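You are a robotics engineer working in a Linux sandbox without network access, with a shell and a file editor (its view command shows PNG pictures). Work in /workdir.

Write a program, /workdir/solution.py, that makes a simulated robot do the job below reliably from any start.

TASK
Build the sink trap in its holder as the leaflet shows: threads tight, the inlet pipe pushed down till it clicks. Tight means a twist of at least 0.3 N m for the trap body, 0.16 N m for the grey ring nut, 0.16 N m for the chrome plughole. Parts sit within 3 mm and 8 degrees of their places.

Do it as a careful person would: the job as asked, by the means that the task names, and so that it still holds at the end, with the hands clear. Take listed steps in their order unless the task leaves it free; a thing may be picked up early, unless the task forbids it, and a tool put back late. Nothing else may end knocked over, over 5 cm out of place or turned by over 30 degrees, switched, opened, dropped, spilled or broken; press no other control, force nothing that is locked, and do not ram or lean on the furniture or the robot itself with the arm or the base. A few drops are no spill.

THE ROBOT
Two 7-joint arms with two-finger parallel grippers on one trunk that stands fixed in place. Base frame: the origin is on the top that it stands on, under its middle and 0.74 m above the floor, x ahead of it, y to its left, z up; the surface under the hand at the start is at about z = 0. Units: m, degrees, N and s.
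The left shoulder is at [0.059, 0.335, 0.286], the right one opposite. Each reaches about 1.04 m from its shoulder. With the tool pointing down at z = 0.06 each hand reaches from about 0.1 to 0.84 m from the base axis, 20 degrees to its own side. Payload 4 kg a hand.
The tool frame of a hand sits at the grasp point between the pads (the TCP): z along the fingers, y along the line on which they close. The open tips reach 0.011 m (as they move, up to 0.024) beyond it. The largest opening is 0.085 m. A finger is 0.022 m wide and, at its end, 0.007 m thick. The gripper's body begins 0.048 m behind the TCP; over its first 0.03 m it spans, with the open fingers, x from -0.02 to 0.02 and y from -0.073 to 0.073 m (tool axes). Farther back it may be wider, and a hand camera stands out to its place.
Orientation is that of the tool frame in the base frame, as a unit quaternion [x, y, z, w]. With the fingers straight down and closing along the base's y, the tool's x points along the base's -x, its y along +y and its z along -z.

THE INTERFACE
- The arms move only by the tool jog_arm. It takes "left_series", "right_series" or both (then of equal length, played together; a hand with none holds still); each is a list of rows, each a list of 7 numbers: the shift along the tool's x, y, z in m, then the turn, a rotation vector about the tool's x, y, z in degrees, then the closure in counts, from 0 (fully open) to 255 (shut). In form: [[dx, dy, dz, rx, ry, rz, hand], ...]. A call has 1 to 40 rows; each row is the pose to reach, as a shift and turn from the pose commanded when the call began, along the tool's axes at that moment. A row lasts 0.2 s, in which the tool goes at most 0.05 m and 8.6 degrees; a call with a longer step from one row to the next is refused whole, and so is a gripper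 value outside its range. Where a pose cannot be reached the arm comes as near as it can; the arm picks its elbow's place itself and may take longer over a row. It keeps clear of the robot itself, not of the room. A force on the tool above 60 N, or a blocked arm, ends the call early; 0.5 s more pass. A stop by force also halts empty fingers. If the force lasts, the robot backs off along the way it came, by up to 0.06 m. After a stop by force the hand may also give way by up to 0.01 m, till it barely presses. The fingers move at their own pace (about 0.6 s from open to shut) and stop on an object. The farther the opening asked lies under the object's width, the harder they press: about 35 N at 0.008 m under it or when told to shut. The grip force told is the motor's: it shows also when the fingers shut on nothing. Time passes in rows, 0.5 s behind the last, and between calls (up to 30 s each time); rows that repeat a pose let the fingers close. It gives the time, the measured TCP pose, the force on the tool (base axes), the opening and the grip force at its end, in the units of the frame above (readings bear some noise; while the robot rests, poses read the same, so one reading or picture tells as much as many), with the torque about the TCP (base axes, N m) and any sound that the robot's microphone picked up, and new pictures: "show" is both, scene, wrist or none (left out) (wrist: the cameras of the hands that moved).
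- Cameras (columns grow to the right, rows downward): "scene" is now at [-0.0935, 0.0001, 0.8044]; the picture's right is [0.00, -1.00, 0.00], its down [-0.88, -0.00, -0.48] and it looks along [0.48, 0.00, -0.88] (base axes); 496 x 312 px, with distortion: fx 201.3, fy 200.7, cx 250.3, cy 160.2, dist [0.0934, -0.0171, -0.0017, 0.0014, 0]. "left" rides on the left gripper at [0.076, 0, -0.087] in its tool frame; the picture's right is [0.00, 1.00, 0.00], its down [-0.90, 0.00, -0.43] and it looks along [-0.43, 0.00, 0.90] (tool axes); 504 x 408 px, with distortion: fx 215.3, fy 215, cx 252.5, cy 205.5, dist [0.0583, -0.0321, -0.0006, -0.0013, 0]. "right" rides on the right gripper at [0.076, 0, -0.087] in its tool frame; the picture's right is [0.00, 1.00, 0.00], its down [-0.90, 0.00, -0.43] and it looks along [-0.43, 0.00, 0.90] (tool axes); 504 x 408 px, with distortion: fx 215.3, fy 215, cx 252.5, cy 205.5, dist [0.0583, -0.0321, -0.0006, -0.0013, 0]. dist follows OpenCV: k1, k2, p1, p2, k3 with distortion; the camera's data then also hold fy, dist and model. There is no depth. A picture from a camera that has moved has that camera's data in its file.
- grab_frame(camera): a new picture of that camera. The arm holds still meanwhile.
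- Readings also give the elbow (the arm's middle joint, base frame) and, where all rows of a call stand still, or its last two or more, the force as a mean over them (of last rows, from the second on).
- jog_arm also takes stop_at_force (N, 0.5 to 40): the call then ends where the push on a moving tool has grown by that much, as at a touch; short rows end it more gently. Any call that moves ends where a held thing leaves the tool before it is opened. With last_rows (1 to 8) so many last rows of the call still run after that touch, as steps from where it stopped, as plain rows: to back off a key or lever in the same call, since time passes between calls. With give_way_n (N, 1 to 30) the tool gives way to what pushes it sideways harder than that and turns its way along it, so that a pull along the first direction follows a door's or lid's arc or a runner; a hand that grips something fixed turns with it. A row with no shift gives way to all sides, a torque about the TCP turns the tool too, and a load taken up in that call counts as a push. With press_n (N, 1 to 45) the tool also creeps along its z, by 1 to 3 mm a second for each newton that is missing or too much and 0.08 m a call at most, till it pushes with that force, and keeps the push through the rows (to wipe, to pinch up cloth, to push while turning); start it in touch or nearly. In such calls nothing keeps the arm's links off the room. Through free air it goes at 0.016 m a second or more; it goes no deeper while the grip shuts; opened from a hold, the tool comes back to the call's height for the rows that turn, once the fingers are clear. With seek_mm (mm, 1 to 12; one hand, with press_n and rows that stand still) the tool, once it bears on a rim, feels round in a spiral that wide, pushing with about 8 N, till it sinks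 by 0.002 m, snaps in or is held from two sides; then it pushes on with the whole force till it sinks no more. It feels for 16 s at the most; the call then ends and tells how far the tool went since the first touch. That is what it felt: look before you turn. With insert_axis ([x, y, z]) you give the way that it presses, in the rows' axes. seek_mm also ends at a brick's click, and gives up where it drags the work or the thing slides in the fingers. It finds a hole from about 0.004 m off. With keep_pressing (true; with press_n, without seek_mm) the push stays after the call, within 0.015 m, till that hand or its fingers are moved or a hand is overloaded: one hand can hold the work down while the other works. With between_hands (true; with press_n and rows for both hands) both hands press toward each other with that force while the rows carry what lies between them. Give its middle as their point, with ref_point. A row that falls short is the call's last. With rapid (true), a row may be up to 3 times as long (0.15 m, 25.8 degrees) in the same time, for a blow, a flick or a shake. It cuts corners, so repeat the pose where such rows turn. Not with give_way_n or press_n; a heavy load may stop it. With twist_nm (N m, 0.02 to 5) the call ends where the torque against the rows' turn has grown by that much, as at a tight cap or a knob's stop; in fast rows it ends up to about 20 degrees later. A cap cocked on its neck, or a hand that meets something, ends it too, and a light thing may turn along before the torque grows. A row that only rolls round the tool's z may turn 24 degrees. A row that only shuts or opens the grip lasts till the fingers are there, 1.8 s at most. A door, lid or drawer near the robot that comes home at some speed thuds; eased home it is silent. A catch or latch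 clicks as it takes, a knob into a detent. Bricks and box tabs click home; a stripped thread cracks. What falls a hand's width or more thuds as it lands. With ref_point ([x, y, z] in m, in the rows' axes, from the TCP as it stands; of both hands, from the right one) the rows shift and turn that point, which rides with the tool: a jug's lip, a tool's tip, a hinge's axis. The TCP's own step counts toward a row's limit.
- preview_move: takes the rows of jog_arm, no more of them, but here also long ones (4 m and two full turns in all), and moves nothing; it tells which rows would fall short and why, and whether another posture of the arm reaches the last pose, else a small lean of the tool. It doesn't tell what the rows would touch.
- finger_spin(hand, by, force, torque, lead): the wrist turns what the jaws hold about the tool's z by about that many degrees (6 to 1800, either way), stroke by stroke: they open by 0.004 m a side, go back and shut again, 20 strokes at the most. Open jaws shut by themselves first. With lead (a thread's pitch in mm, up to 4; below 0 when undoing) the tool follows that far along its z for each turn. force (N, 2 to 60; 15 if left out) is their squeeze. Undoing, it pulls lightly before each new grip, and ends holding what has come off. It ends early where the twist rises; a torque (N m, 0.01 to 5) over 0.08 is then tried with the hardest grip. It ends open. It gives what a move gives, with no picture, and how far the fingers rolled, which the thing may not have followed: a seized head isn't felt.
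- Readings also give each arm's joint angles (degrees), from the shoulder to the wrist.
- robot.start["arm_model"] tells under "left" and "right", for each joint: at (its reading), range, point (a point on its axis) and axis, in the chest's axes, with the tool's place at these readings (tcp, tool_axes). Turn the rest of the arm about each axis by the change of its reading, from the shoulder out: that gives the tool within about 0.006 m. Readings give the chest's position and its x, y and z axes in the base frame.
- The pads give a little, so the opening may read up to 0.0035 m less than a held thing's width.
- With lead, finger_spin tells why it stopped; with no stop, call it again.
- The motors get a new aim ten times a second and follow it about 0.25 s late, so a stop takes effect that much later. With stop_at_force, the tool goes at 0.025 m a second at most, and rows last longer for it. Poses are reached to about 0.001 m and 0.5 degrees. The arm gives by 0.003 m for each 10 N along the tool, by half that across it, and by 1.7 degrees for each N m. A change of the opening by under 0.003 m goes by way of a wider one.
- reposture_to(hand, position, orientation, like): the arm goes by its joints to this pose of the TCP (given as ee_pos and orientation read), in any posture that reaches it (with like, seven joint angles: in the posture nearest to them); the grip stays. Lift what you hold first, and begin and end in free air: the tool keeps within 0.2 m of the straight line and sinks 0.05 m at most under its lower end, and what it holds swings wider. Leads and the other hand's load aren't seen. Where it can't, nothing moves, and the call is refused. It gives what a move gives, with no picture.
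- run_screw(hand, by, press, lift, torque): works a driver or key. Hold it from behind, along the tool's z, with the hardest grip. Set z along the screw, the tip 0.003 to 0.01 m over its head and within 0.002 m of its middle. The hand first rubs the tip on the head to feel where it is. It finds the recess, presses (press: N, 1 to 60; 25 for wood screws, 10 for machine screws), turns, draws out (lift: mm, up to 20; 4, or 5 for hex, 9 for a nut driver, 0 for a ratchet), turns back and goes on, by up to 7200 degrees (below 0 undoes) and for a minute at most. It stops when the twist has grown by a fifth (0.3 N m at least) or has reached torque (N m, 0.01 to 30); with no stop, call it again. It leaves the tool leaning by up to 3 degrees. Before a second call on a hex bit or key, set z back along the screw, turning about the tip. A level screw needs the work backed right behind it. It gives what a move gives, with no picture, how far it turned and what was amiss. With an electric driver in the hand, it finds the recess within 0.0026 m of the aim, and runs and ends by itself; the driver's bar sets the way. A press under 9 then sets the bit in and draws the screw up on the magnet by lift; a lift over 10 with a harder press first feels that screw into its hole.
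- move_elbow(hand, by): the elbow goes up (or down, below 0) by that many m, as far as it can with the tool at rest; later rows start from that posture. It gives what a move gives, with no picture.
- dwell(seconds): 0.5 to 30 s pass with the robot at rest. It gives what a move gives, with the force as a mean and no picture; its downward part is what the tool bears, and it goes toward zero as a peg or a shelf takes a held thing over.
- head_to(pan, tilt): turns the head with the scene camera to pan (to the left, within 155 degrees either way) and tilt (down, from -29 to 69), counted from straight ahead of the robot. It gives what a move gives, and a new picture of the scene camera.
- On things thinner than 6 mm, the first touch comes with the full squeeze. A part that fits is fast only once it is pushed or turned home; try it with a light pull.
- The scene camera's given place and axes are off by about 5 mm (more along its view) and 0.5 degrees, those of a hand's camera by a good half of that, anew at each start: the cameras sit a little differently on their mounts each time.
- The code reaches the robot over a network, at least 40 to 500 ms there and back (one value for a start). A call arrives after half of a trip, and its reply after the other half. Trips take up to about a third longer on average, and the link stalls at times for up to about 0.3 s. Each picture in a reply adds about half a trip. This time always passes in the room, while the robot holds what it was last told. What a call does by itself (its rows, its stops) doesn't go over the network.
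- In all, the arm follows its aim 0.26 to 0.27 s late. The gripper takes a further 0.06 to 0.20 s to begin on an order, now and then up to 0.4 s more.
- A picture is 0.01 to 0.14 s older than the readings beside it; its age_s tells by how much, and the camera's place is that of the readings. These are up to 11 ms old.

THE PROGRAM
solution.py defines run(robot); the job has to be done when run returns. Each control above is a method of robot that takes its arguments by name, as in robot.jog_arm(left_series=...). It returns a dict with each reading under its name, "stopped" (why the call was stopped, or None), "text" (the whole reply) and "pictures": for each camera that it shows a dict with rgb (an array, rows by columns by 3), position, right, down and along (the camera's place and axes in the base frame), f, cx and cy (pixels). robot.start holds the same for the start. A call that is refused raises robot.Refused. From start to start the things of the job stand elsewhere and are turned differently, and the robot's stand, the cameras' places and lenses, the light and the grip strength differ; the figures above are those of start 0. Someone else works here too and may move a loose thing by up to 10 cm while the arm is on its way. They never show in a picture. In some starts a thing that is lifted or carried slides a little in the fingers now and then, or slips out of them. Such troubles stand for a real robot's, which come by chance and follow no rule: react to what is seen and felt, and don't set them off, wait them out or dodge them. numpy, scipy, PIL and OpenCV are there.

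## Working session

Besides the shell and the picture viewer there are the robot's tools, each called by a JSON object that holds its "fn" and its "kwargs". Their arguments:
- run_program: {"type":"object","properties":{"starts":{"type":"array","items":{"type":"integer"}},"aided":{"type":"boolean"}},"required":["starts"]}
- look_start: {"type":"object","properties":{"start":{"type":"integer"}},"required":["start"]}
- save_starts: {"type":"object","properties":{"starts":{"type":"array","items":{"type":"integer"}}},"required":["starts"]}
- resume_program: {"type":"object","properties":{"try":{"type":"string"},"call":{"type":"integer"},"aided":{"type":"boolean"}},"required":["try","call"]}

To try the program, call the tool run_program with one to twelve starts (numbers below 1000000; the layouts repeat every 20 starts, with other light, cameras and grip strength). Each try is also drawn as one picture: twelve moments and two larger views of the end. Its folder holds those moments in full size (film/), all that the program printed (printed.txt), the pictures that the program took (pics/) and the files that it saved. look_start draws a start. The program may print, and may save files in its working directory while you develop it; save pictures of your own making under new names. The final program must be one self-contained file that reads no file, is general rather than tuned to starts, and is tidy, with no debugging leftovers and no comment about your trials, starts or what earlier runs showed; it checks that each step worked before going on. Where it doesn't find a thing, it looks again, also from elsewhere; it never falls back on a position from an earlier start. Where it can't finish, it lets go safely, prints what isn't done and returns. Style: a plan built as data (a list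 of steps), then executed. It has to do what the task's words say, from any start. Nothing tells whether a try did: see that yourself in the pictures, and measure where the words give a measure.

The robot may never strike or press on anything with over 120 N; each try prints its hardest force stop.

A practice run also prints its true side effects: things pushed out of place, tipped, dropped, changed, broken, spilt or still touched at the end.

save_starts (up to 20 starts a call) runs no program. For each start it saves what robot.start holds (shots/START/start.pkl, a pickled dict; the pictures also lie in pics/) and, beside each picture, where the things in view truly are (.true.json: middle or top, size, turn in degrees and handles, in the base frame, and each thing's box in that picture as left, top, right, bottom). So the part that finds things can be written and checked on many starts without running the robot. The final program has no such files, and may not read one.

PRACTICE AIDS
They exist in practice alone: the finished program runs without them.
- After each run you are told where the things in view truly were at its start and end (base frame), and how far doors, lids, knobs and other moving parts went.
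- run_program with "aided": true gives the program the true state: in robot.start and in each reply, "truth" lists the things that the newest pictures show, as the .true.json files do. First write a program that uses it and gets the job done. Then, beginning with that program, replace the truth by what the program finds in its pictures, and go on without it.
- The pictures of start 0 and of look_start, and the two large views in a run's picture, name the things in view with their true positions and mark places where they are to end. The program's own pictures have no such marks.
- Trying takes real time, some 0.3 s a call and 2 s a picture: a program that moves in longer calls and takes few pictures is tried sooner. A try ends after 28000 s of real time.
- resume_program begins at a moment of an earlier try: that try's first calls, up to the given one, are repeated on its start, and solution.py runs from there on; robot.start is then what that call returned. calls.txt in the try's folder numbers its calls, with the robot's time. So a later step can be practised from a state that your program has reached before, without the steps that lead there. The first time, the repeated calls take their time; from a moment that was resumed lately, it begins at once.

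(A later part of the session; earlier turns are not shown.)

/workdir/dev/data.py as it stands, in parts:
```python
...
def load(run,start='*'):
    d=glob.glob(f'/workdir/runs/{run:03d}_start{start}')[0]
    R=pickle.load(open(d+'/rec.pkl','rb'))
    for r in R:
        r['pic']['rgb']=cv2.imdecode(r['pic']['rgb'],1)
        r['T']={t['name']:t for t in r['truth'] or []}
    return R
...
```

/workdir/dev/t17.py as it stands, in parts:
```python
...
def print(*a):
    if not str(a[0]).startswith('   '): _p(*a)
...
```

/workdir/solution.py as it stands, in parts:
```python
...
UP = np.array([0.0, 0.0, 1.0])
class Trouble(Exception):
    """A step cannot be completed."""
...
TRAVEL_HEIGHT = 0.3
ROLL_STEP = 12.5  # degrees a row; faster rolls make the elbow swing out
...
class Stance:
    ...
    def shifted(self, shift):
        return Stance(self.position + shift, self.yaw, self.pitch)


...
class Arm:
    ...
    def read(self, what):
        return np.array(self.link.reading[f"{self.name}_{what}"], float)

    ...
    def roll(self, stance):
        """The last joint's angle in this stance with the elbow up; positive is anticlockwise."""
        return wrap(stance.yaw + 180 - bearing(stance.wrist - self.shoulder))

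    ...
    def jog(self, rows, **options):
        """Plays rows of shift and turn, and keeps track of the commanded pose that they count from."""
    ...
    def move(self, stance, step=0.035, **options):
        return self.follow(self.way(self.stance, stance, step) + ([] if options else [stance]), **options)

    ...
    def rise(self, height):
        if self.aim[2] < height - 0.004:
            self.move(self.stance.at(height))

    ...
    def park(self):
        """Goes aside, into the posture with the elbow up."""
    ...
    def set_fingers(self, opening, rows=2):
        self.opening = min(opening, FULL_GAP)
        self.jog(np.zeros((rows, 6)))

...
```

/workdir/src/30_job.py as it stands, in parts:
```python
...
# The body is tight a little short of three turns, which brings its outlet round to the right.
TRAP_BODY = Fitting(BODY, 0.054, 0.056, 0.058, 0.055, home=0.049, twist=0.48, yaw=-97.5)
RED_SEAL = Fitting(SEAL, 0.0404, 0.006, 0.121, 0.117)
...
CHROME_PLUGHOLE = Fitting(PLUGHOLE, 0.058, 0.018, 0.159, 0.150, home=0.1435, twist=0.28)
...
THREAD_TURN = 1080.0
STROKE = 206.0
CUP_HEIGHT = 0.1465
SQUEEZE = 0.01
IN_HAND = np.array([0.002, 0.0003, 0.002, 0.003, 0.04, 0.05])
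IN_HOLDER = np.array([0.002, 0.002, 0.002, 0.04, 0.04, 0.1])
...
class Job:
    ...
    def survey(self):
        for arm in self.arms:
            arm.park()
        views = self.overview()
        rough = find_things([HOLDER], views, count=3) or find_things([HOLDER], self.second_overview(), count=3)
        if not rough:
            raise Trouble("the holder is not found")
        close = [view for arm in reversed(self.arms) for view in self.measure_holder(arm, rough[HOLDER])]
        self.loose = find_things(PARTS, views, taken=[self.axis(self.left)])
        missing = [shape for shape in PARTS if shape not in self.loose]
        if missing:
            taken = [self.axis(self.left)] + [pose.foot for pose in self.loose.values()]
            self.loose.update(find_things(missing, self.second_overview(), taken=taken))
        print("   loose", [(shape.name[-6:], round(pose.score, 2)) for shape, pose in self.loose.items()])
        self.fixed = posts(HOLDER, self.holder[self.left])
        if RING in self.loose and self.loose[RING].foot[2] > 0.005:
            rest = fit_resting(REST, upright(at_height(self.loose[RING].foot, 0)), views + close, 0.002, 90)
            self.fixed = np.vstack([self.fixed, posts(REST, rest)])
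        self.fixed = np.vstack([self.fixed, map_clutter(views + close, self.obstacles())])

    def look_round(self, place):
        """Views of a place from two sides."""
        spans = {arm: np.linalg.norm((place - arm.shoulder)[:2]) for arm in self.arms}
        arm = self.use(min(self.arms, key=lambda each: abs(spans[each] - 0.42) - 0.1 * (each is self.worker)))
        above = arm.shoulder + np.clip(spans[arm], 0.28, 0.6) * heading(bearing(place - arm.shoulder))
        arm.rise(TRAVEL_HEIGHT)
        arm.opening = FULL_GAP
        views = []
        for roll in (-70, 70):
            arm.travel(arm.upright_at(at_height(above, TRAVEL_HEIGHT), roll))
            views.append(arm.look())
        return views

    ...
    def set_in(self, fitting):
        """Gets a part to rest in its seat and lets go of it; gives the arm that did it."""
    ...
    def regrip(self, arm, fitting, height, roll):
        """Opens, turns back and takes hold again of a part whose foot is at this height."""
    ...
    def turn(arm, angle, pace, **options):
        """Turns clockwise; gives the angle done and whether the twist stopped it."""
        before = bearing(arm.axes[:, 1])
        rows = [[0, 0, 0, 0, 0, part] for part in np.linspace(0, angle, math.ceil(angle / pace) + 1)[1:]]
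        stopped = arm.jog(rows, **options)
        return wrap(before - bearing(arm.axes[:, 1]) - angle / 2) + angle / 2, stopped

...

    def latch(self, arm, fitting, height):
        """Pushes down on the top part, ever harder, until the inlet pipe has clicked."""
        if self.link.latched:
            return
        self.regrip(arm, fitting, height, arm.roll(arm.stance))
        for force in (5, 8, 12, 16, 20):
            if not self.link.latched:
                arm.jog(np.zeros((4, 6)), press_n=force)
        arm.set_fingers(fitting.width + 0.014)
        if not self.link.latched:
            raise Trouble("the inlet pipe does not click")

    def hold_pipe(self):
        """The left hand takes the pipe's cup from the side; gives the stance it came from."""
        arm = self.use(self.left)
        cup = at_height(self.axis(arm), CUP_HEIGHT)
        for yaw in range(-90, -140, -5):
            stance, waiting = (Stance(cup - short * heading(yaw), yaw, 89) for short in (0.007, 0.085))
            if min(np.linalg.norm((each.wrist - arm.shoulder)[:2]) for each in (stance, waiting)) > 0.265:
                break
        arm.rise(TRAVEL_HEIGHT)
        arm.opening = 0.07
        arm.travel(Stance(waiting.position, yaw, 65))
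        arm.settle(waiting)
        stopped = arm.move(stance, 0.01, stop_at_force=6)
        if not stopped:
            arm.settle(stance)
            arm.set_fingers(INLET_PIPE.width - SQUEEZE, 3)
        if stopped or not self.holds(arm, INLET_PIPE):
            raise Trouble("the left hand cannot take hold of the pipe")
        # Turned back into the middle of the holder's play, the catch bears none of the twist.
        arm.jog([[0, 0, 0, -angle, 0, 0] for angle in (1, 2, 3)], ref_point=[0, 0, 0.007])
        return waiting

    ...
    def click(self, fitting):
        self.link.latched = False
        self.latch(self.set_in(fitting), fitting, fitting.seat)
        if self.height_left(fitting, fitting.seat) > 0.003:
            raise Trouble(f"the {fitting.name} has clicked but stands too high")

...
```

```bash
cd /workdir && cp -r src old/src_040 && python3 - <<'EOF'
p='src/30_job.py'; s=open(p).read()
old=s[s.index('    def latch(self, arm'):s.index('    def hold_pipe(self):')]
new='''    def latch(self, arm, fitting, height):
        """Pushes down on the top part, ever harder, until the inlet pipe has clicked; if need be, from a new start."""
        if self.link.latched:
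            return
        self.regrip(arm, fitting, height, arm.roll(arm.stance))
        home = arm.stance
        for lift, forces in ((0, (5, 8, 11)), (0.006, (5, 8, 11)), (0.012, (5, 8, 12, 16, 20))):
            if lift and not self.link.latched:
                arm.move(home.shifted(UP * lift), 0.002, stop_at_force=10)
                arm.move(home.shifted(UP * -0.004), 0.0012, stop_at_force=3)
            for force in forces:
                if not self.link.latched:
                    arm.jog(np.zeros((4, 6)), press_n=force)
        arm.set_fingers(fitting.width + 0.014)
        if not self.link.latched:
            raise Trouble("the inlet pipe does not click")

    @staticmethod
    def slacken(arm):
        """Turns the held pipe into the middle of the holder's play, where its catch bears none of the twist."""
        for _ in range(3):
            arm.jog([[0, 0, 0, -1, 0, 0]], ref_point=[0, 0, CUP_AHEAD])
            if arm.read("torque")[2] < -0.12:
                arm.jog([[0, 0, 0, angle, 0, 0] for angle in (1, 2, 2.5)], ref_point=[0, 0, CUP_AHEAD])
                return

'''
s=s.replace(old,new)
s=s.replace("for short in (0.007, 0.085))","for short in (CUP_AHEAD, 0.085))")
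s=s.replace("CUP_HEIGHT = 0.1465\n","CUP_HEIGHT = 0.1465\nCUP_AHEAD = 0.007  # how far beyond the TCP the pipe's axis lies when its cup is held from the side\n")
s=s.replace('''        arm.rise(TRAVEL_HEIGHT)
        arm.opening = 0.07
''','''        arm.park()
        arm.opening = 0.07
''')
s=s.replace('''        # Turned back into the middle of the holder's play, the catch bears none of the twist.
        arm.jog([[0, 0, 0, -angle, 0, 0] for angle in (1, 2, 3)], ref_point=[0, 0, 0.007])
''','''        self.slacken(arm)
''')
s=s.replace('''        self.latch(self.set_in(fitting), fitting, fitting.seat)

    def withdraw''','''        self.latch(self.set_in(fitting), CHROME_PLUGHOLE, CHROME_PLUGHOLE.home)

    def withdraw''')
s=s.replace("yaw=-97.5","yaw=-98.3")
open(p,'w').write(s)
EOF
cat > dev/x7.py <<'EOF'

# ---- experiment: the plughole's first pass is cut short; in the second the catch is popped on purpose
_drive = Job.drive
CUT = set()
def _drive2(job, fitting, height):
    arm = job.worker
    if fitting is not CHROME_PLUGHOLE: return _drive(job, fitting, height)
    if fitting in CUT:
        _drive(job, fitting, height)
        n = 0
        while job.link.latched and n < 8:
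            job.left.jog([[0, 0, 0, -1, 0, 0], [0, 0, 0, -2, 0, 0]], ref_point=[0, 0, CUP_AHEAD]); n += 1
        return
    CUT.add(fitting); turned = 0
    for _ in range(3):
        job.regrip(arm, fitting, np.interp(turned, (0, THREAD_TURN), (fitting.seat, fitting.home)), STROKE / 2)
        turned += job.turn(arm, STROKE, ROLL_STEP, press_n=5, twist_nm=0.2)[0]
    arm.set_fingers(fitting.width + 0.014)
Job.drive = _drive2
EOF
cat src/*.py dev/x7.py dev/wrap.py > solution.py && python3 -m py_compile solution.py && diff old/src_040/30_job.py src/30_job.py
```

```text
36c36
< TRAP_BODY = Fitting(BODY, 0.054, 0.056, 0.058, 0.055, home=0.049, twist=0.48, yaw=-97.5)
---
> TRAP_BODY = Fitting(BODY, 0.054, 0.056, 0.058, 0.055, home=0.049, twist=0.48, yaw=-98.3)
52a53
> CUP_AHEAD = 0.007  # how far beyond the TCP the pipe's axis lies when its cup is held from the side
605c606
<         """Pushes down on the top part, ever harder, until the inlet pipe has clicked."""
---
>         """Pushes down on the top part, ever harder, until the inlet pipe has clicked; if need be, from a new start."""
609,611c610,617
<         for force in (5, 8, 12, 16, 20):
<             if not self.link.latched:
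<                 arm.jog(np.zeros((4, 6)), press_n=force)
---
>         home = arm.stance
>         for lift, forces in ((0, (5, 8, 11)), (0.006, (5, 8, 11)), (0.012, (5, 8, 12, 16, 20))):
>             if lift and not self.link.latched:
>                 arm.move(home.shifted(UP * lift), 0.002, stop_at_force=10)
>                 arm.move(home.shifted(UP * -0.004), 0.0012, stop_at_force=3)
>             for force in forces:
>                 if not self.link.latched:
>                     arm.jog(np.zeros((4, 6)), press_n=force)
615a622,630
>     @staticmethod
>     def slacken(arm):
>         """Turns the held pipe into the middle of the holder's play, where its catch bears none of the twist."""
>         for _ in range(3):
>             arm.jog([[0, 0, 0, -1, 0, 0]], ref_point=[0, 0, CUP_AHEAD])
>             if arm.read("torque")[2] < -0.12:
>                 arm.jog([[0, 0, 0, angle, 0, 0] for angle in (1, 2, 2.5)], ref_point=[0, 0, CUP_AHEAD])
>                 return
> 
621c636
<             stance, waiting = (Stance(cup - short * heading(yaw), yaw, 89) for short in (0.007, 0.085))
---
>             stance, waiting = (Stance(cup - short * heading(yaw), yaw, 89) for short in (CUP_AHEAD, 0.085))
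624c639
<         arm.rise(TRAVEL_HEIGHT)
---
>         arm.park()
634,635c649
<         # Turned back into the middle of the holder's play, the catch bears none of the twist.
<         arm.jog([[0, 0, 0, -angle, 0, 0] for angle in (1, 2, 3)], ref_point=[0, 0, 0.007])
---
>         self.slacken(arm)
685c699
<         self.latch(self.set_in(fitting), fitting, fitting.seat)
---
>         self.latch(self.set_in(fitting), CHROME_PLUGHOLE, CHROME_PLUGHOLE.home)
```

```bash
cd /workdir && sed -i 's/yaw=-98.3/yaw=-96.5/; s/        home = arm.stance/        start = arm.stance/; s/arm.move(home.shifted/arm.move(start.shifted/' src/30_job.py && cat src/*.py dev/x7.py dev/wrap.py > solution.py && python3 -m py_compile solution.py && grep -n "start.shifted" src/30_job.py
```

```text
613:                arm.move(start.shifted(UP * lift), 0.002, stop_at_force=10)
614:                arm.move(start.shifted(UP * -0.004), 0.0012, stop_at_force=3)
```

{"fn": "run_program", "kwargs": {"starts": [32,33,35,36,39,28], "aided": true}}

```text
start 32: the program ran to its end; ended at 1306 s after 590 calls; force stops 0; side effects: none; picture: runs/041_start32/film.png
truly, at the start (base frame, m): trap bottom middle [0.229, 0.085, 0.026], turned 86.0 degrees; black sealing ring middle [0.264, -0.011, 0.012], turned -108.0 degrees; red seal middle [0.349, 0.018, 0.006], turned 160.0 degrees; blue stopper middle [0.408, -0.254, 0.014], turned -86.0 degrees; trap body middle [0.389, 0.151, 0.036], turned 2.0 degrees; grey ring nut middle [0.324, -0.254, 0.009], turned 12.0 degrees; inlet pipe middle [0.235, -0.121, 0.036], turned 102.0 degrees; chrome plughole middle [0.379, -0.409, 0.014], turned 123.0 degrees; trap leaflet middle [0.6, -0.165, 0.133], turned -88.0 degrees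; tap leaflet middle [0.632, 0.42, 0.133], turned -90.0 degrees; cross handle middle [0.368, 0.44, 0.142], turned -90.0 degrees; red scrap tray middle [0.298, 0.26, 0.009], turned -90.0 degrees; brass tap head middle [0.368, 0.44, 0.111], turned -90.0 degrees; seal rest middle [0.264, -0.011, 0.005], turned -108.0 degrees
truly, at the end (base frame, m): trap bottom middle [0.368, -0.13, 0.032], turned 93.0 degrees; blue stopper middle [0.368, -0.131, 0.176], turned -45.0 degrees; trap body middle [0.371, -0.144, 0.085], turned -77.0 degrees; grey ring nut middle [0.368, -0.13, 0.123], turned 34.0 degrees; inlet pipe middle [0.368, -0.13, 0.123], turned 96.0 degrees; chrome plughole middle [0.368, -0.13, 0.157], turned -144.0 degrees; cross handle middle [0.368, 0.44, 0.142], turned -90.0 degrees; dark peg middle [0.258, -0.718, 0.065], turned -90.0 degrees; pale dowel middle [0.258, -0.668, 0.049], turned -90.0 degrees; pale dowel middle [0.208, -0.668, 0.049], turned -90.0 degrees; pale dowel middle [0.158, -0.668, 0.049], turned -90.0 degrees; pale dowel middle [0.208, -0.718, 0.049], turned -90.0 degrees; brass tap head middle [0.368, 0.44, 0.111], turned -90.0 degrees; pale dowel middle [0.158, -0.718, 0.049], turned -90.0 degrees; dowel block middle [0.208, -0.693, 0.013], turned -90.0 degrees; rack foot middle [0.31, -0.785, 0.02], turned -90.0 degrees

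start 33: the program ran to its end; ended at 1204 s after 529 calls; force stops 0; side effects: none; picture: runs/041_start33/film.png
truly, at the start (base frame, m): trap bottom middle [0.405, 0.128, 0.026], turned -173.0 degrees; black sealing ring middle [0.348, 0.008, 0.012], turned -98.0 degrees; red seal middle [0.423, 0.048, 0.006], turned -180.0 degrees; blue stopper middle [0.199, -0.127, 0.014], turned 176.0 degrees; trap body middle [0.156, 0.053, 0.036], turned 142.0 degrees; grey ring nut middle [0.283, -0.191, 0.009], turned 0.0 degrees; inlet pipe middle [0.358, -0.289, 0.036], turned -71.0 degrees; chrome plughole middle [0.443, -0.1, 0.014], turned 119.0 degrees; trap leaflet middle [0.608, -0.1, 0.133], turned -92.0 degrees; seal rest middle [0.348, 0.008, 0.005], turned -98.0 degrees; red scrap tray middle [0.298, 0.26, 0.009], turned -90.0 degrees; cross handle middle [0.368, 0.44, 0.142], turned -90.0 degrees; brass tap head middle [0.368, 0.44, 0.111], turned -90.0 degrees; tap leaflet middle [0.632, 0.42, 0.133], turned -90.0 degrees
truly, at the end (base frame, m): trap bottom middle [0.368, -0.13, 0.032], turned -147.0 degrees; blue stopper middle [0.368, -0.13, 0.176], turned -173.0 degrees; trap body middle [0.372, -0.144, 0.085], turned -72.0 degrees; grey ring nut middle [0.368, -0.13, 0.123], turned 129.0 degrees; inlet pipe middle [0.368, -0.13, 0.123], turned -31.0 degrees; chrome plughole middle [0.368, -0.13, 0.157], turned 119.0 degrees; cross handle middle [0.368, 0.44, 0.142], turned -90.0 degrees; dark peg middle [0.258, -0.718, 0.065], turned -90.0 degrees; pale dowel middle [0.258, -0.668, 0.049], turned -90.0 degrees; pale dowel middle [0.208, -0.668, 0.049], turned -90.0 degrees; pale dowel middle [0.158, -0.668, 0.049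], turned -90.0 degrees; pale dowel middle [0.208, -0.718, 0.049], turned -90.0 degrees; brass tap head middle [0.368, 0.44, 0.111], turned -90.0 degrees; pale dowel middle [0.158, -0.718, 0.049], turned -90.0 degrees; dowel block middle [0.208, -0.693, 0.013], turned -90.0 degrees; rack foot middle [0.31, -0.785, 0.02], turned -90.0 degrees

start 35: the program ran to its end; ended at 931 s after 449 calls; force stops 0; side effects: none; picture: runs/041_start35/film.png
truly, at the start (base frame, m): trap bottom middle [0.418, 0.181, 0.026], turned -158.0 degrees; black sealing ring middle [0.293, 0.131, 0.012], turned -85.0 degrees; red seal middle [0.214, 0.028, 0.006], turned 18.0 degrees; blue stopper middle [0.276, -0.103, 0.014], turned -69.0 degrees; trap body middle [0.382, 0.29, 0.036], turned 174.0 degrees; grey ring nut middle [0.164, 0.151, 0.009], turned 104.0 degrees; inlet pipe middle [0.444, -0.085, 0.036], turned -97.0 degrees; chrome plughole middle [0.064, -0.094, 0.014], turned 28.0 degrees; trap leaflet middle [0.628, 0.02, 0.133], turned -91.0 degrees; seal rest middle [0.293, 0.131, 0.005], turned -85.0 degrees; red scrap tray middle [0.298, 0.41, 0.009], turned -90.0 degrees; cross handle middle [0.368, 0.59, 0.142], turned -90.0 degrees; brass tap head middle [0.368, 0.59, 0.111], turned -90.0 degrees
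truly, at the end (base frame, m): trap bottom middle [0.368, 0.02, 0.032], turned 153.0 degrees; blue stopper middle [0.367, 0.02, 0.176], turned -49.0 degrees; trap body middle [0.369, 0.006, 0.085], turned -87.0 degrees; grey ring nut middle [0.368, 0.02, 0.123], turned 70.0 degrees; inlet pipe middle [0.368, 0.02, 0.123], turned -81.0 degrees; chrome plughole middle [0.368, 0.02, 0.157], turned 79.0 degrees; cross handle middle [0.368, 0.59, 0.142], turned -90.0 degrees; brass tap head middle [0.368, 0.59, 0.111], turned -90.0 degrees; dark peg middle [0.258, -0.568, 0.065], turned -90.0 degrees; pale dowel middle [0.208, -0.568, 0.049], turned -90.0 degrees; pale dowel middle [0.258, -0.518, 0.049], turned -90.0 degrees; pale dowel middle [0.158, -0.568, 0.049], turned -90.0 degrees; pale dowel middle [0.208, -0.518, 0.049], turned -90.0 degrees; pale dowel middle [0.158, -0.518, 0.049], turned -90.0 degrees; rack foot middle [0.31, -0.635, 0.02], turned -90.0 degrees; dowel block middle [0.208, -0.543, 0.013], turned -90.0 degrees

start 36: the program ran to its end; ended at 994 s after 494 calls; force stops 0; side effects: none; picture: runs/041_start36/film.png
truly, at the start (base frame, m): trap bottom middle [0.247, -0.054, 0.026], turned 103.0 degrees; black sealing ring middle [0.281, 0.106, 0.012], turned -95.0 degrees; red seal middle [0.216, 0.248, 0.006], turned -75.0 degrees; blue stopper middle [0.371, -0.159, 0.014], turned -8.0 degrees; trap body middle [0.392, 0.218, 0.036], turned 65.0 degrees; grey ring nut middle [0.451, -0.059, 0.009], turned 140.0 degrees; inlet pipe middle [0.199, -0.252, 0.036], turned -65.0 degrees; chrome plughole middle [0.294, -0.371, 0.014], turned -60.0 degrees; trap leaflet middle [0.622, -0.029, 0.133], turned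 -93.0 degrees; seal rest middle [0.281, 0.106, 0.005], turned -95.0 degrees; red scrap tray middle [0.298, 0.36, 0.009], turned -90.0 degrees; cross handle middle [0.368, 0.54, 0.142], turned -90.0 degrees; brass tap head middle [0.368, 0.54, 0.111], turned -90.0 degrees; tap leaflet middle [0.632, 0.52, 0.133], turned -90.0 degrees
truly, at the end (base frame, m): trap bottom middle [0.368, -0.03, 0.032], turned 93.0 degrees; blue stopper middle [0.369, -0.03, 0.176], turned 2.0 degrees; trap body middle [0.372, -0.044, 0.085], turned -74.0 degrees; grey ring nut middle [0.368, -0.03, 0.123], turned -152.0 degrees; inlet pipe middle [0.368, -0.03, 0.123], turned -18.0 degrees; chrome plughole middle [0.368, -0.03, 0.157], turned 23.0 degrees; cross handle middle [0.368, 0.54, 0.142], turned -90.0 degrees; brass tap head middle [0.368, 0.54, 0.111], turned -90.0 degrees; dark peg middle [0.258, -0.618, 0.065], turned -90.0 degrees; pale dowel middle [0.208, -0.618, 0.049], turned -90.0 degrees; pale dowel middle [0.258, -0.568, 0.049], turned -90.0 degrees; pale dowel middle [0.208, -0.568, 0.049], turned -90.0 degrees; pale dowel middle [0.158, -0.618, 0.049], turned -90.0 degrees; pale dowel middle [0.158, -0.568, 0.049], turned -90.0 degrees; dowel block middle [0.208, -0.593, 0.013], turned -90.0 degrees; rack foot middle [0.31, -0.685, 0.02], turned -90.0 degrees

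start 39: the program ran to its end; ended at 1114 s after 463 calls; force stops 0; side effects: none; picture: runs/041_start39/film.png
truly, at the start (base frame, m): trap bottom middle [0.411, -0.163, 0.026], turned 13.0 degrees; black sealing ring middle [0.237, 0.072, 0.012], turned -80.0 degrees; red seal middle [0.142, 0.168, 0.006], turned -87.0 degrees; blue stopper middle [0.213, -0.045, 0.014], turned 82.0 degrees; trap body middle [0.362, 0.111, 0.036], turned 43.0 degrees; grey ring nut middle [0.115, 0.008, 0.009], turned 63.0 degrees; inlet pipe middle [0.265, -0.286, 0.036], turned 28.0 degrees; chrome plughole middle [0.195, -0.135, 0.014], turned -52.0 degrees; trap leaflet middle [0.576, -0.029, 0.133], turned -90.0 degrees; seal rest middle [0.237, 0.072, 0.005], turned -80.0 degrees; red scrap tray middle [0.248, 0.31, 0.009], turned -90.0 degrees; cross handle middle [0.318, 0.49, 0.142], turned -90.0 degrees; tap leaflet middle [0.582, 0.47, 0.133], turned -90.0 degrees; brass tap head middle [0.318, 0.49, 0.111], turned -90.0 degrees
truly, at the end (base frame, m): trap bottom middle [0.318, -0.08, 0.032], turned 33.0 degrees; blue stopper middle [0.318, -0.08, 0.176], turned 82.0 degrees; trap body middle [0.322, -0.094, 0.085], turned -72.0 degrees; grey ring nut middle [0.318, -0.08, 0.123], turned 80.0 degrees; inlet pipe middle [0.318, -0.08, 0.123], turned 87.0 degrees; chrome plughole middle [0.318, -0.08, 0.157], turned -37.0 degrees; cross handle middle [0.318, 0.49, 0.142], turned -90.0 degrees; brass tap head middle [0.318, 0.49, 0.111], turned -90.0 degrees; dark peg middle [0.208, -0.668, 0.065], turned -90.0 degrees; pale dowel middle [0.208, -0.618, 0.049], turned -90.0 degrees; pale dowel middle [0.158, -0.618, 0.049],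 turned -90.0 degrees; pale dowel middle [0.158, -0.668, 0.049], turned -90.0 degrees; pale dowel middle [0.108, -0.618, 0.049], turned -90.0 degrees; pale dowel middle [0.108, -0.668, 0.049], turned -90.0 degrees; dowel block middle [0.158, -0.643, 0.013], turned -90.0 degrees; rack foot middle [0.26, -0.735, 0.02], turned -90.0 degrees

start 28: the program ran to its end; ended at 1024 s after 503 calls; force stops 0; side effects: none; picture: runs/041_start28/film.png
truly, at the start (base frame, m): trap bottom middle [0.278, -0.146, 0.026], turned -98.0 degrees; black sealing ring middle [0.215, 0.176, 0.012], turned -100.0 degrees; red seal middle [0.213, 0.291, 0.006], turned 153.0 degrees; blue stopper middle [0.158, -0.293, 0.014], turned 62.0 degrees; trap body middle [0.324, 0.171, 0.036], turned 50.0 degrees; grey ring nut middle [0.083, 0.111, 0.009], turned -7.0 degrees; inlet pipe middle [0.384, -0.11, 0.036], turned -9.0 degrees; chrome plughole middle [0.0, -0.102, 0.014], turned 12.0 degrees; trap leaflet middle [0.532, 0.02, 0.133], turned -90.0 degrees; seal rest middle [0.215, 0.176, 0.005], turned -100.0 degrees; red scrap tray middle [0.198, 0.41, 0.009], turned -90.0 degrees; cross handle middle [0.268, 0.59, 0.142], turned -90.0 degrees; tap leaflet middle [0.531, 0.57, 0.133], turned -90.0 degrees
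truly, at the end (base frame, m): trap bottom middle [0.268, 0.02, 0.032], turned -88.0 degrees; blue stopper middle [0.269, 0.02, 0.176], turned 51.0 degrees; trap body middle [0.271, 0.006, 0.085], turned -78.0 degrees; grey ring nut middle [0.268, 0.02, 0.123], turned -34.0 degrees; inlet pipe middle [0.268, 0.02, 0.123], turned 35.0 degrees; chrome plughole middle [0.268, 0.02, 0.157], turned 71.0 degrees; cross handle middle [0.268, 0.59, 0.142], turned -83.0 degrees; brass tap head middle [0.268, 0.59, 0.111], turned -84.0 degrees; dark peg middle [0.158, -0.568, 0.065], turned -90.0 degrees; pale dowel middle [0.158, -0.518, 0.049], turned -90.0 degrees; pale dowel middle [0.108, -0.568, 0.049], turned -90.0 degrees; rack foot middle [0.21, -0.635, 0.02], turned -90.0 degrees; pale dowel middle [0.108, -0.518, 0.049], turned -90.0 degrees; pale dowel middle [0.058, -0.568, 0.049], turned -90.0 degrees; pale dowel middle [0.058, -0.518, 0.049], turned -90.0 degrees; dowel block middle [0.108, -0.543, 0.013], turned -90.0 degrees
```

```bash
cd /workdir && for d in runs/041_start*; do echo "== $d"; grep -E "heard|slacken|latch" $d/log.txt | grep -v regrip | sed -E 's/ z\[[^]]*\]//; s/ J\[[^]]*\]//; s/screw.drive_into_pipe.//; s/ g0.*heard/ heard/; s/ g0.*$//' | cut -c1-130; grep -E "^## stopped|Traceback" $d/log.txt; done
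```

```text
== runs/041_start28
308 click/latch r t619.7 p[0.2675, 0.0201, 0.1643] y-170.5 F[-0.2, -0.9, 4.7] T[-0.11, 0.05, 0.03] heard: snap
309 click/latch/set_fingers r t621.3 p[0.2675, 0.02, 0.1643] y-170.5 F[0.1, -0.1, 1.2] T[0.01, 0.0, -0.04]
352 hold_pipe/slacken l t701.1 p[0.2703, 0.0266, 0.1474] y-104.0 F[-0.5, -1.1, -0.4] T[-0.05, 0.02, -0.03]
353 hold_pipe/slacken l t701.9 p[0.2706, 0.0266, 0.1474] y-103.0 F[-0.6, -0.3, -0.2] T[-0.03, 0.05, -0.04]
354 hold_pipe/slacken l t702.7 p[0.2713, 0.0267, 0.1476] y-102.2 F[-2.2, 0.8, -0.2] T[0.04, 0.15, -0.04]
390 hold_pipe/slacken l t797.1 p[0.2694, 0.0266, 0.1465] y-104.0 F[-0.3, -0.5, 0.8] T[0.01, 0.05, 0.0]
391 hold_pipe/slacken l t798.6 p[0.2695, 0.0266, 0.1471] y-103.1 F[-1.3, 0.3, -0.2] T[0.04, 0.24, -0.03]
392 hold_pipe/slacken l t799.4 p[0.269, 0.0268, 0.1481] y-102.2 F[-0.6, -0.1, -0.2] T[0.01, 0.09, -0.12]
== runs/041_start32
254 click/set_in/offer/seat/<lambda>/lower/move r t532.1 p[0.3676, -0.1297, 0.1674] y-149.7 F[0.4, 1.1, -1.8] T[0.11, 0.0, 0.01] h
449 hold_pipe/slacken l t1018.7 p[0.3673, -0.1221, 0.1463] y-89.1 F[0.4, -0.3, 0.0] T[-0.03, 0.05, -0.03]
450 hold_pipe/slacken l t1019.6 p[0.3669, -0.1222, 0.1464] y-88.0 F[-0.2, 1.1, -0.4] T[0.04, 0.05, 0.0]
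451 hold_pipe/slacken l t1020.5 p[0.367, -0.1229, 0.1464] y-87.0 F[-0.3, 0.9, 0.4] T[0.05, 0.04, 0.0]
487 hold_pipe/slacken l t1120.0 p[0.3685, -0.1226, 0.1456] y-89.0 F[0.4, -0.8, -0.7] T[-0.09, -0.1, 0.01]
488 hold_pipe/slacken l t1120.8 p[0.3677, -0.1225, 0.1458] y-87.9 F[1.5, 0.1, -0.6] T[-0.1, -0.08, 0.0]
489 hold_pipe/slacken l t1121.7 p[0.3679, -0.1226, 0.1458] y-87.3 F[1.3, 0.1, 0.4] T[-0.01, -0.11, -0.19]
490 hold_pipe/slacken l t1123.8 p[0.3681, -0.1227, 0.1462] y-89.2 F[0.3, -1.3, -1.2] T[0.04, -0.02, 0.0]
== runs/041_start33
286 click/set_in/offer/seat/<lambda>/lower/move r t633.3 p[0.3677, -0.13, 0.1662] y-149.9 F[-0.2, 0.6, -0.1] T[0.18, 0.08, 0.03] h
419 hold_pipe/slacken l t966.3 p[0.3679, -0.1226, 0.1459] y-89.3 F[-0.3, -1.2, -0.4] T[0.0, 0.02, 0.02]
420 hold_pipe/slacken l t967.2 p[0.3674, -0.1226, 0.1467] y-88.5 F[0.4, 1.5, 0.8] T[0.02, 0.11, 0.02]
421 hold_pipe/slacken l t968.1 p[0.3679, -0.1228, 0.1462] y-87.3 F[-0.5, -0.3, -1.3] T[-0.01, 0.1, -0.03]
457 hold_pipe/slacken l t1066.8 p[0.3682, -0.1224, 0.1466] y-89.1 F[0.5, -0.4, 0.3] T[0.01, -0.01, -0.01]
458 hold_pipe/slacken l t1067.7 p[0.3679, -0.1226, 0.1466] y-88.1 F[-1.3, 0.3, 1.0] T[0.01, 0.03, 0.0]
459 hold_pipe/slacken l t1068.6 p[0.3682, -0.1227, 0.1467] y-87.2 F[-1.8, 0.6, 0.0] T[0.05, 0.12, -0.12]
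== runs/041_start35
287 click/latch r t587.4 p[0.3667, 0.0201, 0.1647] y-80.9 F[0.1, 1.1, 5.8] T[0.03, 0.14, 0.03] heard: snap
288 click/latch/set_fingers r t589.1 p[0.3667, 0.02, 0.1648] y-80.9 F[-0.2, 0.5, 0.6] T[-0.03, 0.02, 0.01]
331 hold_pipe/slacken l t675.0 p[0.3687, 0.027, 0.1467] y-89.0 F[0.5, -0.5, -1.0] T[-0.02, -0.02, -0.04]
332 hold_pipe/slacken l t675.9 p[0.3685, 0.0271, 0.1467] y-88.0 F[-0.9, 0.2, 0.5] T[0.0, 0.0, -0.04]
333 hold_pipe/slacken l t676.8 p[0.3686, 0.0265, 0.1469] y-87.2 F[-1.2, 0.4, 1.4] T[0.06, 0.1, -0.03]
369 hold_pipe/slacken l t775.9 p[0.3677, 0.0262, 0.1465] y-89.6 F[-0.9, 1.8, 3.0] T[-0.04, 0.13, -0.34]
370 hold_pipe/slacken l t777.2 p[0.3681, 0.0265, 0.1464] y-91.3 F[1.2, -0.3, 0.2] T[-0.03, 0.03, 0.0]
== runs/041_start36
300 click/set_in/offer/seat/<lambda>/lower/move l t598.0 p[0.3678, -0.0301, 0.1656] y130.1 F[0.5, -0.5, -0.5] T[-0.07, 0.04, 0.0] 
373 hold_pipe/slacken l t753.0 p[0.3684, -0.0222, 0.1468] y-89.1 F[0.5, -0.2, 0.5] T[0.03, -0.03, -0.01]
374 hold_pipe/slacken l t753.8 p[0.3682, -0.0223, 0.1468] y-88.3 F[-0.7, -0.9, -0.1] T[-0.02, 0.01, -0.02]
375 hold_pipe/slacken l t754.6 p[0.3681, -0.0226, 0.1469] y-87.2 F[0.5, 0.6, 0.0] T[-0.01, 0.02, 0.01]
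410 hold_pipe/slacken l t848.1 p[0.3681, -0.0226, 0.147] y-89.2 F[0.3, 0.6, 3.1] T[0.05, -0.01, -0.02]
411 hold_pipe/slacken l t848.9 p[0.368, -0.0228, 0.1471] y-88.7 F[0.0, 0.4, 3.3] T[-0.06, 0.08, -0.23]
412 hold_pipe/slacken l t850.1 p[0.3689, -0.0229, 0.1471] y-90.5 F[-1.1, 0.9, -0.2] T[-0.04, -0.01, 0.02]
== runs/041_start39
282 click/set_in/offer/seat/<lambda>/lower/move r t684.7 p[0.318, -0.0797, 0.166] y-129.8 F[-0.7, -0.2, -2.6] T[-0.12, -0.03, -0.0
328 hold_pipe/slacken l t785.7 p[0.3191, -0.0715, 0.1471] y-94.1 F[-0.2, -0.1, -0.4] T[0.02, 0.01, 0.02]
329 hold_pipe/slacken l t786.9 p[0.319, -0.0714, 0.1471] y-92.9 F[0.4, 0.7, -0.1] T[0.0, -0.02, -0.01]
330 hold_pipe/slacken l t788.0 p[0.3186, -0.0714, 0.1471] y-92.0 F[0.2, 0.0, 0.4] T[0.01, 0.0, 0.0]
365 hold_pipe/slacken l t893.5 p[0.3185, -0.0725, 0.1463] y-93.8 F[0.2, 0.8, 0.3] T[0.03, 0.0, -0.02]
366 hold_pipe/slacken l t894.5 p[0.3183, -0.0726, 0.1463] y-93.1 F[-0.3, 0.1, -0.3] T[0.03, 0.01, -0.17]
367 hold_pipe/slacken l t896.1 p[0.3192, -0.0728, 0.1464] y-95.3 F[-0.5, 0.4, 0.0] T[-0.05, 0.03, 0.0]
```

```bash
cd /workdir && python3 - <<'EOF'
import re,numpy as np
for l in open('runs/041_start28/log.txt'):
    m=re.match(r'(\d+) (\S+) l t\S+ p(\[.*?\])',l)
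    if m:
        p=np.array(eval(m[3]))
        if np.linalg.norm(p[:2]-[0.268,0.59])<0.3 : print(l[:230].rstrip())
EOF
python3 - <<'EOF'
import pickle
R=pickle.load(open('/workdir/runs/041_start28/rec.pkl','rb'))
for r in R:
    t=r['truth']
    if not t: continue
    s=str(t)
    items=t if isinstance(t,list) else sum([v if isinstance(v,list) else [v] for v in t.values()],[])
    for it in items:
        if isinstance(it,dict) and 'cross handle' in str(it.get('name','')): print(r['n'],r['tag'],{k:v for k,v in it.items() if k in('turn','turned','turn_deg','middle')})
EOF
```

```text
1 survey/park/travel/go/move l t4.8 p[0.2488, 0.62, 0.3604] y150.2 z[0.1 0.2] F[0.0, -0.6, 0.1] T[0.02, 0.0, 0.0] g0.0851/0.1 J[-79, 6, -24, 91, 2, 83, 84]
2 survey/park/reposture l t7.0 p[0.2499, 0.62, 0.3598] y150.1 z[ 0.2 -0.2] F[0.5, -0.5, -0.2] T[0.0, -0.01, -0.01] g0.0851/0.0 J[-61, 5, -4, 92, 0, 84, 87]
6 survey/overview/travel/go/move l t17.2 p[0.3191, 0.3302, 0.319] y89.8 z[-0.3  0.2] F[0.1, -0.1, -0.5] T[0.01, -0.04, 0.01] g0.0851/0.1 J[-32, -6, -28, 109, -3, 76, 95]
12 survey/overview/use/park/travel/go/move l t27.5 p[0.2464, 0.6198, 0.3584] y149.9 z[0.1 0.2] F[-0.3, -0.2, -0.3] T[0.0, -0.04, 0.02] g0.0851/0.1 J[-47, 4, 12, 93, -1, 83, 88]
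13 survey/overview/use/park/reposture l t28.6 p[0.25, 0.6201, 0.3602] y149.9 z[-0.1  0.3] F[-0.2, -0.5, -1.1] T[-0.02, -0.02, 0.02] g0.0851/0.1 J[-50, 4, 8, 92, 0, 83, 88]
73 set_in/pick/take/approach/use/park/travel/go/move l t146.6 p[0.2488, 0.618, 0.3622] y150.3 z[ 0.3 -0.2] F[0.2, -0.2, 0.5] T[-0.02, -0.03, -0.02] g0.0847/0.1 J[-21, 4, 40, 93, -3, 84, 91]
74 set_in/pick/take/approach/use/park/reposture l t149.3 p[0.2504, 0.6201, 0.3598] y150.0 z[-0.1 -0.1] F[-0.6, 0.0, -0.6] T[-0.01, 0.05, 0.04] g0.0847/0.0 J[-50, 5, 8, 92, -1, 84, 88]
165 set_in/pick/take/approach/use/park/travel/go/move l t340.1 p[0.249, 0.6181, 0.358] y149.8 z[-0.1  0.1] F[0.2, -0.9, 0.4] T[0.02, -0.03, 0.04] g0.0853/0.1 J[-63, 5, -7, 92, 1, 83, 86]
166 set_in/pick/take/approach/use/park/reposture l t341.4 p[0.2503, 0.62, 0.3598] y149.7 z[-0.2  0.1] F[-0.6, -0.2, 0.1] T[0.0, 0.01, -0.01] g0.0853/0.1 J[-56, 5, 1, 92, 0, 83, 87]
344 screw/drive_into_pipe/hold_pipe/park/travel/go/move l t685.0 p[0.2513, 0.6187, 0.3641] y150.3 z[ 0.2 -0.1] F[0.2, -1.0, -0.6] T[-0.01, 0.04, 0.02] g0.0849/0.0 J[-41, 4, 17, 92, -1, 84, 88]
345 screw/drive_into_pipe/hold_pipe/park/reposture l t686.4 p[0.25, 0.62, 0.3598] y150.3 z[ 0.1 -0. ] F[0.4, -0.4, 0.1] T[-0.01, -0.02, 0.0] g0.0849/0.1 J[-53, 5, 5, 92, 0, 84, 87]
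381 screw/drive_into_pipe/hold_pipe/park/travel/go/move l t780.6 p[0.2499, 0.6207, 0.3603] y150.0 z[-0.  -0.1] F[-0.2, 0.8, 0.4] T[0.04, 0.0, -0.01] g0.0851/0.1 J[-56, 5, 1, 92, 0, 84, 87]
382 screw/drive_into_pipe/hold_pipe/park/reposture l t781.5 p[0.2504, 0.6205, 0.3604] y149.9 z[-0.  -0.1] F[-0.2, 0.7, -0.7] T[0.05, -0.01, 0.01] g0.0851/0.1 J[-56, 5, 1, 92, 0, 84, 87]
503 withdraw/park/reposture l t1024.2 p[0.2495, 0.6199, 0.3603] y150.0 z[ 0.2 -0.1] F[-0.7, 0.7, -0.4] T[0.0, 0.02, 0.01] g0.0852/0.1 J[-56, 4, 2, 92, 0, 83, 87] hardest press of base, trunk or arm so far: 64 N / stops so far: 2
7 survey/overview/look {}
15 survey/overview/look {}
17 survey/overview/look {}
19 survey/overview/look {}
22 survey/measure_holder/look {}
24 survey/measure_holder/look {}
26 survey/measure_holder/look {}
28 survey/measure_holder/look {}
30 survey/measure_holder/look {}
32 survey/measure_holder/look {}
77 set_in/pick/take/look {}
79 set_in/pick/take/sight/look {}
82 set_in/pick/take/sight/look {}
85 set_in/pick/take/look {}
87 set_in/offer/check_grip/look_at_fingers/look {}
95 set_in/inspect/look {}
97 set_in/inspect/look {}
170 set_in/pick/take/look {}
172 set_in/pick/take/sight/look {}
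176 set_in/pick/take/sight/look {}
179 set_in/pick/take/look {}
185 set_in/pick/search/candidates/<lambda>/look_round/look {}
187 set_in/pick/search/candidates/<lambda>/look_round/look {}
190 set_in/pick/search/candidates/look_closely/look {}
192 set_in/pick/search/candidates/look_closely/look {}
194 set_in/pick/search/candidates/look_closely/look {}
198 set_in/pick/take/look {}
200 set_in/pick/take/sight/look {}
203 set_in/pick/take/sight/look {}
206 set_in/pick/take/look {}
208 set_in/offer/check_grip/look_at_fingers/look {}
214 set_in/inspect/look {}
216 set_in/inspect/look {}
220 screw/set_in/pick/take/look {}
222 screw/set_in/pick/take/sight/look {}
225 screw/set_in/pick/take/sight/look {}
230 screw/set_in/pick/take/look {}
232 screw/set_in/offer/check_grip/look_at_fingers/look {}
240 screw/set_in/inspect/look {}
242 screw/set_in/inspect/look {}
279 screw/height_left/inspect/look {}
281 screw/height_left/inspect/look {}
285 click/set_in/pick/take/look {}
287 click/set_in/pick/take/sight/look {}
290 click/set_in/pick/take/sight/look {}
293 click/set_in/pick/take/look {}
295 click/set_in/offer/check_grip/look_at_fingers/look {}
302 click/set_in/inspect/look {}
304 click/set_in/inspect/look {}
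312 click/height_left/inspect/look {}
314 click/height_left/inspect/look {}
```

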